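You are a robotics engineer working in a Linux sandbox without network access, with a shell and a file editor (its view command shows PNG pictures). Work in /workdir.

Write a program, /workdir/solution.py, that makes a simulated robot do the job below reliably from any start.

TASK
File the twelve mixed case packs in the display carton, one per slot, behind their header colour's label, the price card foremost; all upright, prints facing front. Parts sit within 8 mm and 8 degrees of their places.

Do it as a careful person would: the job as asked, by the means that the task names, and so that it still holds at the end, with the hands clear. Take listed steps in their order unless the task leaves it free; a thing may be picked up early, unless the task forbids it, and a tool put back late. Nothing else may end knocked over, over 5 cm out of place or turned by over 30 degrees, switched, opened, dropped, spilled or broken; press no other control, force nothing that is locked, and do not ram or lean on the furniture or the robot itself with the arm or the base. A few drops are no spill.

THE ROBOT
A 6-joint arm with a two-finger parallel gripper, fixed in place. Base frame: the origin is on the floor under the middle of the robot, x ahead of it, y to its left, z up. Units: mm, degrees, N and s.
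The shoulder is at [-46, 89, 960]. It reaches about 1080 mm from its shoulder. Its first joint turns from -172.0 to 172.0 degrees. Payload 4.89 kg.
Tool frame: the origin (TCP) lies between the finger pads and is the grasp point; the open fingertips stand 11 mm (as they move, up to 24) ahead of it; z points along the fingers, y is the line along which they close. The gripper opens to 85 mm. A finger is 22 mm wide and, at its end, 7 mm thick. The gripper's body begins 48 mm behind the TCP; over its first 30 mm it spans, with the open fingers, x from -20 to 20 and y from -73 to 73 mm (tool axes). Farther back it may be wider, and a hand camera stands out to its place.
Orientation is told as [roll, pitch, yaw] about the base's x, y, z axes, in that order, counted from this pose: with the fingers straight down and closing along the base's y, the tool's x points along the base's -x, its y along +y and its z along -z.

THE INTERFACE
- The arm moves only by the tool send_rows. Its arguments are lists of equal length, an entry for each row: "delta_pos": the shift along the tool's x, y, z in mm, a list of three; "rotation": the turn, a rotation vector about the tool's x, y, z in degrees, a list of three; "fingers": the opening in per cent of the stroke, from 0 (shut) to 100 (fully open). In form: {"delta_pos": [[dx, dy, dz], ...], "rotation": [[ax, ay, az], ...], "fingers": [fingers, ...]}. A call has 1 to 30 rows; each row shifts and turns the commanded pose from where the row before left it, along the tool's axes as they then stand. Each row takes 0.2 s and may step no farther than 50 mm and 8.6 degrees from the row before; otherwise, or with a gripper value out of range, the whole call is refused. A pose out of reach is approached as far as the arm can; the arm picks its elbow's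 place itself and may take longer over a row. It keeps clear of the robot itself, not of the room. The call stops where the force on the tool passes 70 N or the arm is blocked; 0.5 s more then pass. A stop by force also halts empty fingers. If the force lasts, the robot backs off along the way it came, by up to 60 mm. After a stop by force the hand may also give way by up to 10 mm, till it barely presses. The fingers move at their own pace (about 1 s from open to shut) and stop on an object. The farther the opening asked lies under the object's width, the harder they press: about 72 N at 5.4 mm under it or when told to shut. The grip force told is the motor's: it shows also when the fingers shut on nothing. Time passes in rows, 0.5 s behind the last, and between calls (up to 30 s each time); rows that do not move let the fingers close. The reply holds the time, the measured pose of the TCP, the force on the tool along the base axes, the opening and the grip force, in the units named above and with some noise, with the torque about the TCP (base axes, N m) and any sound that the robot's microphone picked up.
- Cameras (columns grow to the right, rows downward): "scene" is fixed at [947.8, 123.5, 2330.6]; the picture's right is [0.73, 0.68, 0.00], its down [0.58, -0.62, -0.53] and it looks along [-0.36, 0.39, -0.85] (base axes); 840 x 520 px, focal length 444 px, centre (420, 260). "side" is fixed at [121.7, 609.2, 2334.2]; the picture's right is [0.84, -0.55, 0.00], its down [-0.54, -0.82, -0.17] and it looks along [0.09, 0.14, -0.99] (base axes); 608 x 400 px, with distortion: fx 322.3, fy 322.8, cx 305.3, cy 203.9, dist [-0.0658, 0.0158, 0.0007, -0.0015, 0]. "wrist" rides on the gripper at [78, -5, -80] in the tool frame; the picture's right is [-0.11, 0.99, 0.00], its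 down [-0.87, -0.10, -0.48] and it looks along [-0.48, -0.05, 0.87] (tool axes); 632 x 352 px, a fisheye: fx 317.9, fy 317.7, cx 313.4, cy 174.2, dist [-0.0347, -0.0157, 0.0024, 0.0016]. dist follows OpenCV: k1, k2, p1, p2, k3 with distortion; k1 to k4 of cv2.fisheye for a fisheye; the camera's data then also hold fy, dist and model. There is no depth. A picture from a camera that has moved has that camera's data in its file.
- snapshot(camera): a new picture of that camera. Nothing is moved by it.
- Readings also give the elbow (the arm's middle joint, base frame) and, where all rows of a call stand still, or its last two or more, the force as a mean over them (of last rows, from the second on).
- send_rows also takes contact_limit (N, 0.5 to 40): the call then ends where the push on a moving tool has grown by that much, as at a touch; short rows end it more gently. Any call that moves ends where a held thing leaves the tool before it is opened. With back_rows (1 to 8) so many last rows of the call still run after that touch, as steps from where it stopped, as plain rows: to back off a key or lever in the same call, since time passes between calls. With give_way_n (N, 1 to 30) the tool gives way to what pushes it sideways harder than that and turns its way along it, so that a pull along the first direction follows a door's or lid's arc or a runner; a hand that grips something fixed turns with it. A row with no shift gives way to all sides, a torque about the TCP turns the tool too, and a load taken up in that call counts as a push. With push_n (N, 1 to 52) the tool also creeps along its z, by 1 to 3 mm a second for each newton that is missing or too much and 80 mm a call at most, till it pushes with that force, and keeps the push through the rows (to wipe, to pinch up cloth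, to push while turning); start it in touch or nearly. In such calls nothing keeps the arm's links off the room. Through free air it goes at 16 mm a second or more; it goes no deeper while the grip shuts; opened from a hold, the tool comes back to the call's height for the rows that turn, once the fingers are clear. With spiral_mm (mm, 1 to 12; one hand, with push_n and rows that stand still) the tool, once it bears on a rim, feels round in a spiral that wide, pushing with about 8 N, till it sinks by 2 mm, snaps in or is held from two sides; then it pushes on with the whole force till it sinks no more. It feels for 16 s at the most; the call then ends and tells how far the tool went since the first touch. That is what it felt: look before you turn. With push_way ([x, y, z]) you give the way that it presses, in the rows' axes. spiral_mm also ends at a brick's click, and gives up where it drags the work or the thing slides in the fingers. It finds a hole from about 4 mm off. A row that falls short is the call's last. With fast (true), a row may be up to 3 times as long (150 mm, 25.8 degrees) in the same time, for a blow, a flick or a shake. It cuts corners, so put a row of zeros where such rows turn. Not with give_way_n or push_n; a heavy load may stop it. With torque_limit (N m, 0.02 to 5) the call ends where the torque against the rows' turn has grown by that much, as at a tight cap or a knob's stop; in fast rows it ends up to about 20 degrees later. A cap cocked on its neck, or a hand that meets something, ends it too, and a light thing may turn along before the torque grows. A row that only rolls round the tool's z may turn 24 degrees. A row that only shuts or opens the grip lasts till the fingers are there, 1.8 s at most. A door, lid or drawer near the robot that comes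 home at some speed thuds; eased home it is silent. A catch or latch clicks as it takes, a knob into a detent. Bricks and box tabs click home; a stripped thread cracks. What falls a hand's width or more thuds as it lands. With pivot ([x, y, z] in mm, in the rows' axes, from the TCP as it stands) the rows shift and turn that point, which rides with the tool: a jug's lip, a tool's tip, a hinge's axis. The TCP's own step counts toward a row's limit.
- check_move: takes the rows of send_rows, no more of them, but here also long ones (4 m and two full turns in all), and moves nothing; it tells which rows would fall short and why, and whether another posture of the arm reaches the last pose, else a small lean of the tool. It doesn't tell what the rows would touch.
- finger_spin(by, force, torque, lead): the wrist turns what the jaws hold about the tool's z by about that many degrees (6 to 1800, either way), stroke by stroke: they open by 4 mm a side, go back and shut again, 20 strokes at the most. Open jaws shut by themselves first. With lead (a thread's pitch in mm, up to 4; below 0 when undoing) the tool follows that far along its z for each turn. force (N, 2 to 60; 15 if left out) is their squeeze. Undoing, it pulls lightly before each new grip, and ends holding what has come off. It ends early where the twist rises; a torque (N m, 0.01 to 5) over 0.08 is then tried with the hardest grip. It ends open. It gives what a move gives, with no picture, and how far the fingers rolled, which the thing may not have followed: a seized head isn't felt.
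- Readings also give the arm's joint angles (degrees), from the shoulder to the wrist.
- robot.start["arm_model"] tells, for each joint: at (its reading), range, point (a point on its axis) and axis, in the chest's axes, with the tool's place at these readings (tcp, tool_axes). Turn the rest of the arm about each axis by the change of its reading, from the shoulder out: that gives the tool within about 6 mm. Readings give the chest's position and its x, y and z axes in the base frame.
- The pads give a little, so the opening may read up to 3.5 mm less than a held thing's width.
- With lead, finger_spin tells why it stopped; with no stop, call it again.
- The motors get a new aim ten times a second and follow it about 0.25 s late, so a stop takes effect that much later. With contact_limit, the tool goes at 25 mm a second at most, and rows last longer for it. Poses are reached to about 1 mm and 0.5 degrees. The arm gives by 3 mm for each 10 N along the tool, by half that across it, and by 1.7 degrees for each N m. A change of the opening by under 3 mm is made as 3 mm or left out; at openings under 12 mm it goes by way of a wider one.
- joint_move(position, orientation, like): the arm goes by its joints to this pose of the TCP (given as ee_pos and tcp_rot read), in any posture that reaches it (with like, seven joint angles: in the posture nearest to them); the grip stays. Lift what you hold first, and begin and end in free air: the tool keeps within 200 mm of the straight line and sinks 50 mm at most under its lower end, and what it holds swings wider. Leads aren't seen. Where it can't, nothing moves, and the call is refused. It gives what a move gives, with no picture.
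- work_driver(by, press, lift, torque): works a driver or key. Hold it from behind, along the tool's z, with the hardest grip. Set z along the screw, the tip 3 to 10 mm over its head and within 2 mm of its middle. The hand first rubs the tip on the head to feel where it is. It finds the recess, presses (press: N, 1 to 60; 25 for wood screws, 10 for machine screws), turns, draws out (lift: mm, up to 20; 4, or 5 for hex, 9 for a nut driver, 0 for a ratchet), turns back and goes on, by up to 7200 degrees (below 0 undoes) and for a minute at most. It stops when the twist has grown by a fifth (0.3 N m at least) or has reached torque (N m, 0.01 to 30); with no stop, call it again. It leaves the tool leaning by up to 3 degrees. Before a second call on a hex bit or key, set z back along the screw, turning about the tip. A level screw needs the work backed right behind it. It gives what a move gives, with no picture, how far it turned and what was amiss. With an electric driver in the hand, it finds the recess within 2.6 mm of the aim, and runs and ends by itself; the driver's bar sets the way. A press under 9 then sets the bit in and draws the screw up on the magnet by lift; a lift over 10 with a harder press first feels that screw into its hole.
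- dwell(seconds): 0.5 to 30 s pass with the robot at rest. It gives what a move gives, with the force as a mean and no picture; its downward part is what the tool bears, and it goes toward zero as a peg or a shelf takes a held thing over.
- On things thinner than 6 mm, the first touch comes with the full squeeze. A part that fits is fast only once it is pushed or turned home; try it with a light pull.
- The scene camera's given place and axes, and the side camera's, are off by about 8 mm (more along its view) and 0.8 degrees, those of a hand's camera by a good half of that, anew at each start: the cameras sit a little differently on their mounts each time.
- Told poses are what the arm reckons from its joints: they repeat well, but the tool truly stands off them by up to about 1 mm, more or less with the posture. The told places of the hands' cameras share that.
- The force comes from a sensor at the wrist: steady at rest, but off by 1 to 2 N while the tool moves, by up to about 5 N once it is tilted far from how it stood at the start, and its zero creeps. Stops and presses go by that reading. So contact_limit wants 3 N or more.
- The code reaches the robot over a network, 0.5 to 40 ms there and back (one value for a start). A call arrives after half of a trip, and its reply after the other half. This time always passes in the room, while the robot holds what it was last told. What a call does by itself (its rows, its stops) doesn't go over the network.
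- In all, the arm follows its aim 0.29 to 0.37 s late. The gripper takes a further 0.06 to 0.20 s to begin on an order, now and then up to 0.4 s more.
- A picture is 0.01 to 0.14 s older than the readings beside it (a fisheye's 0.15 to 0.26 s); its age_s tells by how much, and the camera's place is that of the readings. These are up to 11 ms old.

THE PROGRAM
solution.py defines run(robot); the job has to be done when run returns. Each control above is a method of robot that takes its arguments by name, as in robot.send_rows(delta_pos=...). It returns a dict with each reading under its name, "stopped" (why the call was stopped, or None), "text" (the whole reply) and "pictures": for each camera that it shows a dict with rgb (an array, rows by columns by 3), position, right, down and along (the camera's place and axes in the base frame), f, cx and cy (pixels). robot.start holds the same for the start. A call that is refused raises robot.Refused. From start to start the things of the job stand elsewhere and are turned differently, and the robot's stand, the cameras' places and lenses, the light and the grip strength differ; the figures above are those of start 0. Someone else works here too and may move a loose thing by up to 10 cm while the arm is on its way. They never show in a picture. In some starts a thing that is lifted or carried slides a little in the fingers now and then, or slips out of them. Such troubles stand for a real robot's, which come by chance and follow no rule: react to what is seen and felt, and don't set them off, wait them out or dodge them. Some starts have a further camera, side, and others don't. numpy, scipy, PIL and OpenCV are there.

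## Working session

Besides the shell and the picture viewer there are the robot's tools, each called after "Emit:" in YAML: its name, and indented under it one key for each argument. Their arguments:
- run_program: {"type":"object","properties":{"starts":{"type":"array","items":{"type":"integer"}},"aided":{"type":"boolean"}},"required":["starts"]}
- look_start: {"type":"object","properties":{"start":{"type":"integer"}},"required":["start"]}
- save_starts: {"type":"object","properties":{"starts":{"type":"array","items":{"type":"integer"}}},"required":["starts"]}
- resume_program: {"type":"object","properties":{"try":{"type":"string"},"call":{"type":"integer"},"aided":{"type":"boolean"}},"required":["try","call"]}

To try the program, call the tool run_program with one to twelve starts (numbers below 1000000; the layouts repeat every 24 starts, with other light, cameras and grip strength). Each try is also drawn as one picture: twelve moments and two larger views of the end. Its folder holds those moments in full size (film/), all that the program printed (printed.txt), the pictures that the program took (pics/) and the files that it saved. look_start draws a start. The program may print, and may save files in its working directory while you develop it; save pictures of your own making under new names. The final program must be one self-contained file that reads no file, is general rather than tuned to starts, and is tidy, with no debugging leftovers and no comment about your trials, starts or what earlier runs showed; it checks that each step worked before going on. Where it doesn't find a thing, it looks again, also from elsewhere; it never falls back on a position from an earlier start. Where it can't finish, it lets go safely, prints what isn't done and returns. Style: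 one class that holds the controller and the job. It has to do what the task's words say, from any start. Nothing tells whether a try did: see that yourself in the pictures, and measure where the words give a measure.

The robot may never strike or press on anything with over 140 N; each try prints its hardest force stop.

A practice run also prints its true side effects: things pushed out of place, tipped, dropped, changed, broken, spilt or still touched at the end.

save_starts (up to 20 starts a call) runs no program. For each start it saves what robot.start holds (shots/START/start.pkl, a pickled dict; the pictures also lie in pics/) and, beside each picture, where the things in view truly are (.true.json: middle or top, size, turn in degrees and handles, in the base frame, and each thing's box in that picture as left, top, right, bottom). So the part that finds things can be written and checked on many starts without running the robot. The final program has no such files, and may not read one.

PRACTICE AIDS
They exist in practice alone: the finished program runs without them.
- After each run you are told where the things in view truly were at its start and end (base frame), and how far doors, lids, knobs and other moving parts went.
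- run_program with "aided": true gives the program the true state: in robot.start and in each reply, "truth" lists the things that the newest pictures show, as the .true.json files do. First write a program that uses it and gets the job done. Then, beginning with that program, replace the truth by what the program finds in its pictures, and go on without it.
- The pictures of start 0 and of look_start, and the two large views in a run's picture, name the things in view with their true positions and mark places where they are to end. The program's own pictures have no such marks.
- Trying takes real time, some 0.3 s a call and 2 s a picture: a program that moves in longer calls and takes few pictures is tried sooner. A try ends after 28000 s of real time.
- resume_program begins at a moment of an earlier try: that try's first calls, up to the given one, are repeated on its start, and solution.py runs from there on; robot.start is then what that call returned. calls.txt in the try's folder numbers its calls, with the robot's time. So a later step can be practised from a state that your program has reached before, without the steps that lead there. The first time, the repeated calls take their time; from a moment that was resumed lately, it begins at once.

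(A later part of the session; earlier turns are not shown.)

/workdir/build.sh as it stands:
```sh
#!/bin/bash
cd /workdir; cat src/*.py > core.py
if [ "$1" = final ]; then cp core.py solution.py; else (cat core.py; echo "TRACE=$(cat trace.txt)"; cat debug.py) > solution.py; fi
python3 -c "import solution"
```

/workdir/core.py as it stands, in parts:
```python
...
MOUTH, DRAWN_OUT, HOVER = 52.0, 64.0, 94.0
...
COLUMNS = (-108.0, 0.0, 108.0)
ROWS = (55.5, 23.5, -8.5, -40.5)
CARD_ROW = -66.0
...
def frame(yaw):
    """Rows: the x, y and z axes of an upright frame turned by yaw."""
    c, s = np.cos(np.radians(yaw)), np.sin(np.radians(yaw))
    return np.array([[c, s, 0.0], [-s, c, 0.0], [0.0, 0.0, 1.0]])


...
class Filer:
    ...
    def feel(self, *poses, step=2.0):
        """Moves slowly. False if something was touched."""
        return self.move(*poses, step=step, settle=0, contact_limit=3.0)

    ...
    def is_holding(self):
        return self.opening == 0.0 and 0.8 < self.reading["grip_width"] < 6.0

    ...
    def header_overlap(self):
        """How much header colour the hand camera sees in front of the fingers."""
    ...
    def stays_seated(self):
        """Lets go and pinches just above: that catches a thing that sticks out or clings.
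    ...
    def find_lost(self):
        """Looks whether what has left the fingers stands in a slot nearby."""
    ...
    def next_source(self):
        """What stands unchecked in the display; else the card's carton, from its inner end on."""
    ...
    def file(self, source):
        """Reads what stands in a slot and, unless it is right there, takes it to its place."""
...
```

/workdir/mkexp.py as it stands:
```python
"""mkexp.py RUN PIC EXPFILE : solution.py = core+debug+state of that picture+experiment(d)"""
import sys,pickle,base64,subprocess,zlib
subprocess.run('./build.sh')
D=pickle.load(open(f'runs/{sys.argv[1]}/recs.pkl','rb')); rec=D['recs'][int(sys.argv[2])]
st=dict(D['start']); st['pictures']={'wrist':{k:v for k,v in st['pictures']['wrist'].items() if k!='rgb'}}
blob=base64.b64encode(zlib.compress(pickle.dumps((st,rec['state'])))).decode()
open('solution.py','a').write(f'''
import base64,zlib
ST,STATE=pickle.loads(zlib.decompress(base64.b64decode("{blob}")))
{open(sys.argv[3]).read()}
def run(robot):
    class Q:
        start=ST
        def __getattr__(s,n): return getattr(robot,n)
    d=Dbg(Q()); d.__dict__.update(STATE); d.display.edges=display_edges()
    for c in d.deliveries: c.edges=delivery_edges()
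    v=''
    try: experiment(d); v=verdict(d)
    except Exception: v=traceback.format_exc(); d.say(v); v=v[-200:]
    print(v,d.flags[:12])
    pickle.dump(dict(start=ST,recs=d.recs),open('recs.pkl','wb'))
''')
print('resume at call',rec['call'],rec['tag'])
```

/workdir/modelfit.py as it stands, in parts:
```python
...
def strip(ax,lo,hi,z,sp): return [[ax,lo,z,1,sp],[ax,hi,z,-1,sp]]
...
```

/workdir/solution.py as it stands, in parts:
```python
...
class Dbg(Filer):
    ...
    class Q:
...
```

```bash
cd /workdir && cut -c1-220 runs/037_start30000/log.txt | head -60; ls runs/037_start30000/pics
```

```text
#3 pic 0 header_overlap>header_overlap
   held err [  0.4  -0.3 -31.8] tilt 0 yaw -180
   OVERLAP 0.0
  #4 mv  264.7 [666.2, 320.0, 1040.1] [-0.2, 0.1, 52.5] [1.1, -0.7, -0.4] 1.9 ['stopped in row 13: the force on the tool changed by as much as was ask']
  #5 mv read_pack 267.3 [599.2, 293.1, 1046.3] [0.1, -17.9, 4.8] [0.8, -0.7, -0.5] 85.1 
#7 pic 1 file>inspect>inspect>read_pack
   held err [ 33.8   3.8 -86.2] tilt 3 yaw -133
   shares ['read_pack'] {'yellow': 0.0, 'teal': 0.03, 'pink': 0.86}
   face pack 0.67 447 true 177
   -> inspect (17.0, 17.3) ('pink', 180.0)
  #8 mv grasp 271.2 [702.8, 280.5, 1032.8] [0.0, 10.3, 54.6] [0.8, -0.2, 0.3] 27.0 
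#10 pic 2 file>grasp
   held err [ 40.4  -5.7 -49.3] tilt 2 yaw 177
   search del 0.81 moved [-2.   1.6  0.  -2.7] err [-0.5  0.7 -0.8  0.1] 2nd 0.58
  #11 mv straddle 273.7 [711.3, 288.1, 1033.8] [-0.1, 0.2, 52.1] [0.3, -0.7, -0.7] 27.0 
  #12 mv straddle 275.4 [710.4, 287.9, 1021.7] [-0.1, 0.2, 52.1] [1.0, -0.5, -0.1] 27.0 
  #13 mv trim 276.7 [711.6, 288.2, 1021.6] [-0.1, 0.2, 52.1] [1.0, -0.4, 0.3] 27.0 
  #14 mv straddle 279.1 [711.4, 288.2, 1008.7] [0.3, -0.1, 52.1] [0.7, -0.5, 0.0] 27.0 
  #15 mv set_fingers 280.3 [711.4, 288.2, 1008.7] [0.3, -0.1, 52.1] [0.8, -0.3, -0.3] 12.9 
  #16 mv straddle 283.7 [712.1, 288.6, 978.8] [0.3, -0.2, 52.1] [0.6, -0.1, 0.0] 12.9 
  #17 mv set_fingers 285.6 [712.1, 288.7, 978.7] [-0.1, 0.2, 52.1] [0.7, 0.1, -0.3] 1.9 
   grip 1.9 84.8 tilt 0
#18 pic 3 file>grasp>close_on
   held err [0.5 0.6 0.4] tilt 0 yaw 180
   -> grasp [(17.0, 17.3, None)] True
#20 pic 4 file>transfer>draw_out>draw_out>header_overlap>header_overlap
   held err [ 1.1 -0.2  0.4] tilt 0 yaw 180
   OVERLAP 5.19
  #21 mv draw_out 288.1 [711.7, 288.7, 1043.6] [-0.1, 0.1, 52.1] [0.8, -0.3, -0.6] 0.0 ['stopped in row 5: the held thing left the tool; the commanded pose is now the measured one']
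   DRAW False
  #22 mv set_fingers 289.6 [711.6, 288.6, 1043.4] [-0.1, 0.2, 52.1] [0.5, -0.4, -0.7] 16.0 
  #23 mv read_pack 292.2 [597.1, 298.8, 1046.5] [0.2, -18.1, 2.0] [0.7, -0.1, -0.3] 84.7 
#25 pic 5 file>transfer>find_lost>find_lost>inspect>inspect>read_pack
   shares ['read_pack'] {'yellow': 0.0, 'teal': 0.0, 'pink': 0.9}
   face pack 0.93 1064 true 180
   -> inspect (17.0, 17.3) ('pink', 180.0)
  #26 mv read_pack 294.2 [597.2, 298.8, 1046.5] [-0.4, -17.6, 2.2] [0.3, -0.1, -0.3] 84.7 
#28 pic 6 file>inspect>inspect>read_pack
   shares ['read_pack'] {'yellow': 0.0, 'teal': 0.0, 'pink': 0.91}
   face pack 0.94 1064 true 180
   -> inspect (17.0, 17.3) ('pink', 180.0)
  #29 mv grasp 298.1 [701.6, 282.3, 1032.8] [0.0, 10.3, 52.5] [0.5, -0.5, 0.3] 27.4 
#31 pic 7 file>grasp
   search del 0.79 moved [ 0.4 -0.2  0.   0. ] err [-0.   0.8 -0.8  0.2] 2nd 0.55
  #32 mv straddle 300.7 [711.2, 287.2, 1033.3] [0.0, 0.2, 51.9] [1.2, -0.2, 0.0] 27.4 
  #33 mv straddle 302.4 [711.8, 287.8, 1021.1] [-0.3, -0.2, 52.4] [0.5, -0.7, 0.3] 27.4 
  #34 mv straddle 304.6 [712.0, 288.1, 1009.4] [0.0, 0.2, 52.4] [0.6, 0.1, 0.1] 27.4 
  #35 mv set_fingers 306.0 [712.0, 288.1, 1009.3] [0.3, -0.1, 52.0] [1.2, -0.5, -0.5] 13.3 
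  #36 mv straddle 309.4 [711.9, 288.0, 978.1] [0.0, 0.3, 52.0] [0.8, -0.5, -0.1] 13.3 
  #37 mv set_fingers 311.2 [711.9, 288.0, 978.1] [-0.1, 0.3, 52.0] [0.8, -0.2, -0.3] 1.9 
   grip 1.9 85.1 tilt 0
#38 pic 8 file>grasp>close_on
   held err [0.3 0.1 0.3] tilt 0 yaw 180
   -> grasp [(17.0, 17.3, None)] True
#40 pic 9 file>transfer>draw_out>draw_out>header_overlap>header_overlap
   held err [0.3 0.1 0.3] tilt 0 yaw 180
   OVERLAP 6.14
  #41 mv draw_out 313.9 [712.0, 288.4, 1042.3] [0.0, 0.3, 52.0] [0.8, -0.8, -0.9] 1.9 
#43 pic 10 file>transfer>draw_out>draw_out>header_overlap>header_overlap
   held err [ 0.  -0.2  0.2] tilt 0 yaw -180
186_wrist.json
186_wrist.png
190_wrist.json
190_wrist.png
194_wrist.json
194_wrist.png
202_wrist.json
202_wrist.png
205_wrist.json
205_wrist.png
210_wrist.json
210_wrist.png
213_wrist.json
213_wrist.png
216_wrist.json
216_wrist.png
224_wrist.json
224_wrist.png
226_wrist.json
226_wrist.png
229_wrist.json
229_wrist.png
233_wrist.json
233_wrist.png
236_wrist.json
236_wrist.png
252_scene.json
252_scene.png
```

View /workdir/runs/037_start30000/film.png

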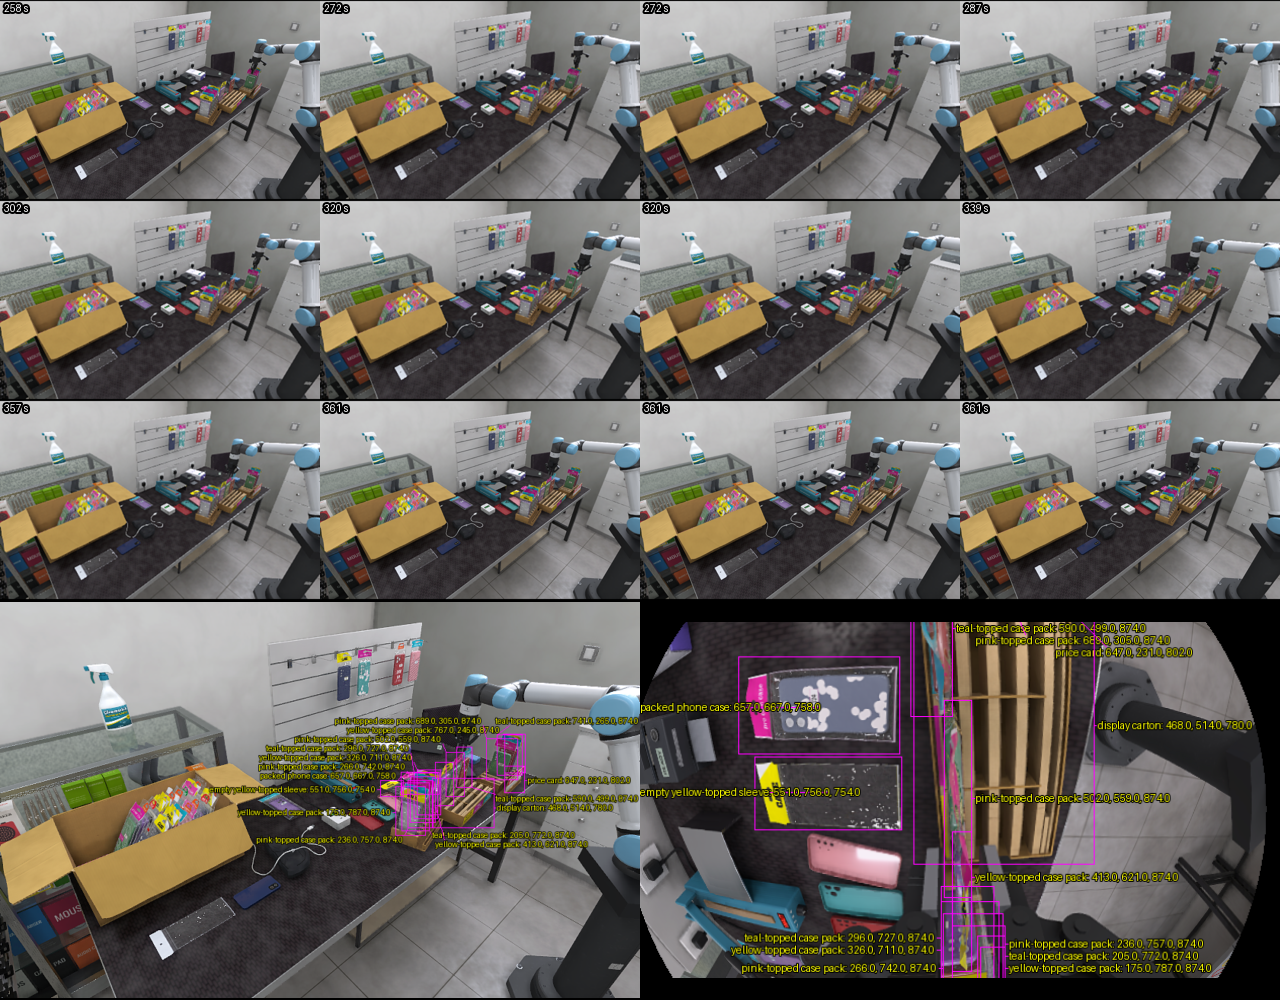

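```bash
cd /workdir && cat > x3.py <<'EOF'
def experiment(d):
    ov=d.header_overlap(); print('overlap',ov,'holding',d.is_holding())
    seated=np.r_[d.pose[:2],d.pose[2]-DRAWN_OUT*d.scale,d.pose[3:]]
    if ov<=0.15*4.9:
        d.feel(seated); r=d.stays_seated(); print('seated',r)
        if r: d.find_lost()
    for _ in range(2): d.file(d.next_source())
    print([ (s.kind,s.full,s.checked) for s in d.display.slots if s.full])
EOF
python3 mkexp.py 036_start30000 34 x3.py
```

```text
resume at call 152 file>grasp>close_on
```

Emit:
resume_program:
  try: "032_start30000"
  call: 151
  aided: true

```text
start 30000: the program ran to its end; ended at 385 s after 70 calls; force stops 0; side effects: none; picture: runs/038_start30000/film.png
truly, at the start (base frame, mm): yellow-topped case pack middle [175.0, 787.0, 874.0], turned 63.0 degrees; teal-topped case pack middle [205.0, 772.0, 874.0], turned 63.0 degrees; pink-topped case pack middle [236.0, 757.0, 874.0], turned 63.0 degrees; pink-topped case pack middle [266.0, 742.0, 874.0], turned 63.0 degrees; yellow-topped case pack middle [326.0, 711.0, 874.0], turned 63.0 degrees; teal-topped case pack middle [296.0, 727.0, 874.0], turned 63.0 degrees; pink-topped case pack middle [715.0, 286.0, 874.0], turned -125.0 degrees; yellow-topped case pack middle [771.0, 247.0, 874.0], turned -125.0 degrees; teal-topped case pack middle [660.0, 325.0, 874.0], turned -125.0 degrees; yellow-topped case pack middle [632.0, 344.0, 874.0], turned -125.0 degrees; teal-topped case pack middle [744.0, 266.0, 874.0], turned -125.0 degrees; pink-topped case pack middle [688.0, 305.0, 874.0], turned -125.0 degrees; price card middle [651.0, 229.0, 802.0], turned -35.0 degrees; delivery carton middle [240.0, 735.0, 780.0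], turned -27.0 degrees; display carton middle [468.0, 514.0, 780.0], turned -36.0 degrees; bare phone case middle [445.0, 820.0, 758.0], turned -53.0 degrees
truly, at the end (base frame, mm): yellow-topped case pack middle [175.0, 787.0, 874.0], turned 63.0 degrees; teal-topped case pack middle [205.0, 772.0, 874.0], turned 63.0 degrees; pink-topped case pack middle [236.0, 757.0, 874.0], turned 63.0 degrees; pink-topped case pack middle [266.0, 742.0, 874.0], turned 63.0 degrees; yellow-topped case pack middle [326.0, 711.0, 874.0], turned 63.0 degrees; teal-topped case pack middle [296.0, 727.0, 874.0], turned 63.0 degrees; pink-topped case pack middle [715.0, 286.0, 874.0], turned -125.0 degrees; yellow-topped case pack middle [771.0, 247.0, 874.0], turned -125.0 degrees; teal-topped case pack middle [591.0, 500.0, 874.0], turned -36.0 degrees; yellow-topped case pack middle [413.0, 621.0, 874.0], turned -36.0 degrees; teal-topped case pack middle [744.0, 266.0, 874.0], turned -125.0 degrees; pink-topped case pack middle [503.0, 560.0, 874.0], turned -36.0 degrees; price card middle [651.0, 229.0, 802.0], turned -35.0 degrees; display carton middle [468.0, 514.0, 780.0], turned -36.0 degrees; packed phone case middle [657.0, 667.0, 758.0], turned -44.0 degrees; empty yellow-topped sleeve middle [551.0, 756.0, 754.0]
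overlap 0.0 holding True
seated True
[('yellow', True, True), ('pink', True, True), ('teal', True, True)]
VERDICT BAD 3 worst 5.5 [('yello', 290, 99, 1), ('teal-', 473, 99, 1), ('pink-', 331, 99, 1), ('pink-', 298, 99, 1)] ['LOST#7', 'h57#45', 'cling#45']
```

```bash
cd /workdir && cat judge.py; ls tmp/ends*.txt; python3 judge.py tmp/ends032.txt; cat final_err.py; tail -1 runs/036_*/log.txt | cut -c1-200
```

```text
import sys,numpy as np
from core import frame,COLUMNS,ROWS,CARD_ROW
# line: start | 12 packs x y (order y t p p y t p y t y t p) | card x y | display x y yaw
COL=dict(y=0,p=1,t=2); ORD='ytppytpytytp'
for l in open(sys.argv[1]):
    if not l.strip(): continue
    s,P,C,D=[np.array(a.split(),float) for a in l.split('|')]
    P=P.reshape(12,2); R=frame(D[2])[:2,:2]; Q=(P-D[:2])@R.T; N=np.zeros((12,2))
    for c in 'ypt':
        idx=[i for i in range(12) if ORD[i]==c]; idx.sort(key=lambda i:-Q[i,1])
        for i,r in zip(idx,ROWS): N[i]=COLUMNS[COL[c]],r
    k=(Q[:,0]@N[:,0])/(N[:,0]@N[:,0]); e=np.linalg.norm(Q-k*N,axis=1)
    print(int(s[0]),f'scale {k:.3f} worst pack {e.max():.1f} mm, card {np.linalg.norm((C-D[:2])@R.T-[0,k*CARD_ROW]):.1f} mm')
tmp/ends023.txt
tmp/ends024.txt
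tmp/ends032.txt
30000 scale 0.998 worst pack 483.4 mm, card 1.3 mm
30026 scale 0.952 worst pack 6.0 mm, card 1.1 mm
30052 scale 1.008 worst pack 4.4 mm, card 2.3 mm
30078 scale 1.005 worst pack 4.8 mm, card 1.3 mm
30104 scale 1.001 worst pack 5.8 mm, card 0.9 mm
30130 scale 1.069 worst pack 5.5 mm, card 1.2 mm
30156 scale 0.986 worst pack 4.8 mm, card 1.2 mm
30182 scale 1.003 worst pack 4.4 mm, card 0.6 mm
30208 scale 0.933 worst pack 5.4 mm, card 0.8 mm
30234 scale 0.930 worst pack 4.3 mm, card 0.7 mm
30260 scale 1.086 worst pack 4.4 mm, card 1.0 mm
30286 scale 0.985 worst pack 7.4 mm, card 0.7 mm
import pickle,sys,glob,numpy as np
from core import *
np.set_printoptions(precision=1,suppress=True,linewidth=200)
for d in sorted(glob.glob(sys.argv[1])):
    try: R=pickle.load(open(d+'/recs.pkl','rb'))['recs']
    except Exception as e: print(d,e); continue
    T=R[-1]['truth']; st=R[-1]['state']
    D=[t for t in T if 'display' in t['name']]
    if not D: print(d,'no display'); continue
    D=D[0]; sc=D['size'][0]/328.0 if D['size'][0]>D['size'][1] else D['size'][1]/328.
    print(d,'size',D['size'],'scale est',round(st['scale'],3),'disp est',st['display'].place,'true',D['centre'],D['yaw'])
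    out=[]
    for t in T:
        if 'topped case' in t['name']:
            p=frame(st['display'].place[3])@(np.array(t['centre'])-D['centre'])
            x=min(COLUMNS,key=lambda x:abs(x*st['scale']-p[0])); y=min(ROWS,key=lambda y:abs(y*st['scale']-p[1]))
            out.append((y,x,round(p[0]-x*st['scale'],1),round(p[1]-y*st['scale'],1),t['tilt']))
    for y in ROWS: print('   row',y,[tuple(float(v) for v in o[2:]) for o in sorted(out) if o[0]==y])tail: option used in invalid context -- 1
```

```bash
cd /workdir && cat > j2.py <<'EOF'
import sys,numpy as np
from core import frame,COLUMNS,ROWS,CARD_ROW
np.set_printoptions(precision=1,suppress=True,linewidth=200)
COL=dict(y=0,p=1,t=2); ORD='ytppytpytytp'; A=[]
for f in sys.argv[1:]:
  for l in open(f):
    if not l.strip(): continue
    s,P,C,D=[np.array(a.split(),float) for a in l.split('|')]
    P=P.reshape(12,2); R=frame(D[2])[:2,:2]; Q=(P-D[:2])@R.T; N=np.zeros((12,2))
    for c in 'ypt':
        idx=[i for i in range(12) if ORD[i]==c]; idx.sort(key=lambda i:-Q[i,1])
        for i,r in zip(idx,ROWS): N[i]=COLUMNS[COL[c]],r
    k=(Q[:,0]@N[:,0])/(N[:,0]@N[:,0]); E=Q-k*N; o=np.lexsort((N[:,0],-N[:,1]))
    if abs(E).max()>50: continue
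    A.append(E[o])
    if np.linalg.norm(E,axis=1).max()>5.7: print(int(s[0]),'x',E[o,0],'\n      y',E[o,1])
A=np.array(A); print(len(A),'mean y',A[...,1].mean(0),'sd',A[...,1].std(0)); print('x sd',A[...,0].std(0))
print(np.histogram(A[...,1],np.arange(-8,8.1,1)))
EOF
python3 j2.py tmp/ends0*.txt; python3 final_err.py 'runs/036_*'
```

```text
242 x [ 1.4 -0.4  0.2  1.1  0.5 -0.   0.2 -0.1  0.4 -1.9 -1.1  0.2] 
      y [-3.4 -3.8  4.5  4.3 -3.8 -2.7 -0.8 -4.   5.7  0.4  5.8 -0.1]
251 x [ 0.8  2.3  0.6  1.6  2.   0.5 -0.  -1.1  1.7  0.5  1.2  0.2] 
      y [ 2.9 -3.6 -6.3 -4.5 -5.3 -5.1  5.9  2.5 -5.5  6.3 -2.2 -2.9]
1212 x [-0.5  0.6 -0.2 -0.1  0.3 -1.1 -0.1 -0.6 -1.6 -0.1  1.4  2.2] 
      y [ 4.6  3.8 -3.8 -3.6  0.9 -3.5  5.2  1.2 -1.9  6.  -3.8  4.4]
2413 x [-0.3 -0.9 -1.7 -0.9 -2.5 -0.5 -1.8  0.6  0.   0.3  0.5 -0.5] 
      y [ 4.8  6.  -4.1 -0.8  3.5  2.9  0.9  3.1  4.4  3.5  5.4 -1.1]
8418 x [ 1.   1.8  0.9  0.6  1.6  0.3  0.8  1.3  1.1 -0.1  1.2  0. ] 
      y [ 4.8  4.1  2.4  5.9 -4.2  2.   6.1  4.   5.1  4.4 -0.7 -3.8]
10820 x [-0.5  2.2  0.5  1.9  0.8 -0.9  1.2 -0.6  0.5 -2.  -0.7  0.4] 
      y [-1.5 -4.2  3.9 -2.4  3.6 -3.2  4.6 -2.1  4.5  5.4  4.2 -2.7]
30026 x [-1.2  2.   2.  -0.6  0.7 -1.7  1.2  0.2 -1.3 -1.6 -1.8 -1.2] 
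      y [ 0.5  3.2  0.8  4.8  5.3 -5.7  1.3  3.9  4.2  4.8  5.2  4.9]
30104 x [-0.6 -1.7 -1.6 -1.5 -0.6 -0.5 -0.7 -2.5  0.2  0.5 -0.9 -0.4] 
      y [-0.8 -4.2  3.7 -4.2 -2.1  5.7  1.5  5.2 -2.9  4.9  5.1 -3.5]
30286 x [ 0.4  0.1 -0.6 -0.4 -0.1 -1.3 -1.7  1.8  1.9  1.1 -0.  -0.5] 
      y [ 1.7  2.6 -4.3 -4.2  0.2  4.6  5.3 -2.9  7.2 -2.7  0.3  5.4]
35 mean y [ 0.7  1.5 -0.   0.6  0.1  0.1  1.5  1.6  0.9  1.   1.4  0.1] sd [3.1 3.  3.5 3.  3.  3.5 2.8 2.7 3.3 3.2 3.  3. ]
x sd [1.  1.1 0.8 1.  1.  0.9 0.8 1.1 0.9 1.  1.  1.1]
(array([ 0,  1,  4, 19, 43, 47, 33, 28, 34, 25, 43, 63, 52, 24,  3,  1]), array([-8., -7., -6., -5., -4., -3., -2., -1.,  0.,  1.,  2.,  3.,  4.,  5.,  6.,  7.,  8.]))
runs/036_start18 size [306.0, 148.0, 53.0] scale est 0.929 disp est [503.8 526.3 745.3 -33.3] true [503.0, 527.0, 772.0] -33.0
   row 55.5 [(1.1, -0.6, 0.0), (0.4, -1.1, 1.0), (0.5, 2.6, 1.0)]
   row 23.5 [(-0.7, 2.8, 2.0), (0.5, 4.8, 2.0), (1.1, 4.0, 2.0)]
   row -8.5 [(0.1, 2.0, 1.0), (1.3, 0.4, 0.0), (0.6, -0.1, 0.0)]
   row -40.5 [(1.3, 2.6, 1.0), (1.7, 4.0, 2.0), (0.6, -1.4, 1.0)]
runs/036_start19 size [318.0, 154.0, 55.0] scale est 0.97 disp est [602.8 398.6 744.  -46.7] true [602.0, 398.0, 772.0] -47.0
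   row 55.5 [(0.7, -3.8, 2.0), (1.2, 1.4, 0.0), (0.5, 0.9, 0.0)]
   row 23.5 [(0.7, 1.1, 0.0), (-0.7, 2.7, 1.0), (0.1, -3.5, 3.0)]
   row -8.5 [(0.4, -3.3, 2.0), (0.1, 5.4, 2.0), (-0.6, 3.5, 1.0)]
   row -40.5 [(1.8, 4.4, 2.0), (1.7, 6.1, 3.0), (0.5, -2.2, 3.0)]
runs/036_start30000 size [328.0, 159.0, 57.0] scale est 1.004 disp est [470.1 512.  751.2 -36.3] true [469.0, 513.0, 780.0] -36.0
   row 55.5 [(0.3, 3.9, 3.0), (0.9, 5.7, 3.0), (-0.3, -3.7, 3.0)]
   row 23.5 [(-0.9, 0.4, 0.0), (2.4, -3.2, 2.0), (0.7, 1.8, 0.0)]
   row -8.5 [(1.5, 2.1, 1.0), (0.3, 1.3, 0.0), (0.9, 3.2, 1.0)]
   row -40.5 [(2.0, -0.2, 0.0), (-1.4, 3.7, 2.0), (1.7, -1.3, 2.0)]
runs/036_start30286 size [322.0, 156.0, 56.0] scale est 0.987 disp est [490.2 539.7 750.9 -46.7] true [489.0, 539.0, 780.0] -47.0
   row 55.5 [(0.9, 3.7, 2.0), (1.3, -2.4, 1.0), (-0.0, 4.2, 2.0)]
   row 23.5 [(0.5, -1.5, 1.0), (0.6, 3.7, 2.0), (-0.4, -1.0, 1.0)]
   row -8.5 [(0.7, -0.4, 0.0), (-1.3, 4.1, 2.0), (0.6, -1.9, 1.0)]
   row -40.5 [(0.8, 5.0, 3.0), (1.7, 5.3, 3.0), (-0.1, 4.2, 2.0)]
```

```bash
cd /workdir && ./build.sh final && cmp core.py solution.py && awk 'length>100' solution.py; grep -n "truth\|open(\|pickle" solution.py; cp solution.py good_v3.py; rm -rf src_v3; cp -r src src_v3; wc -l solution.py
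```

```text
929 solution.py
```

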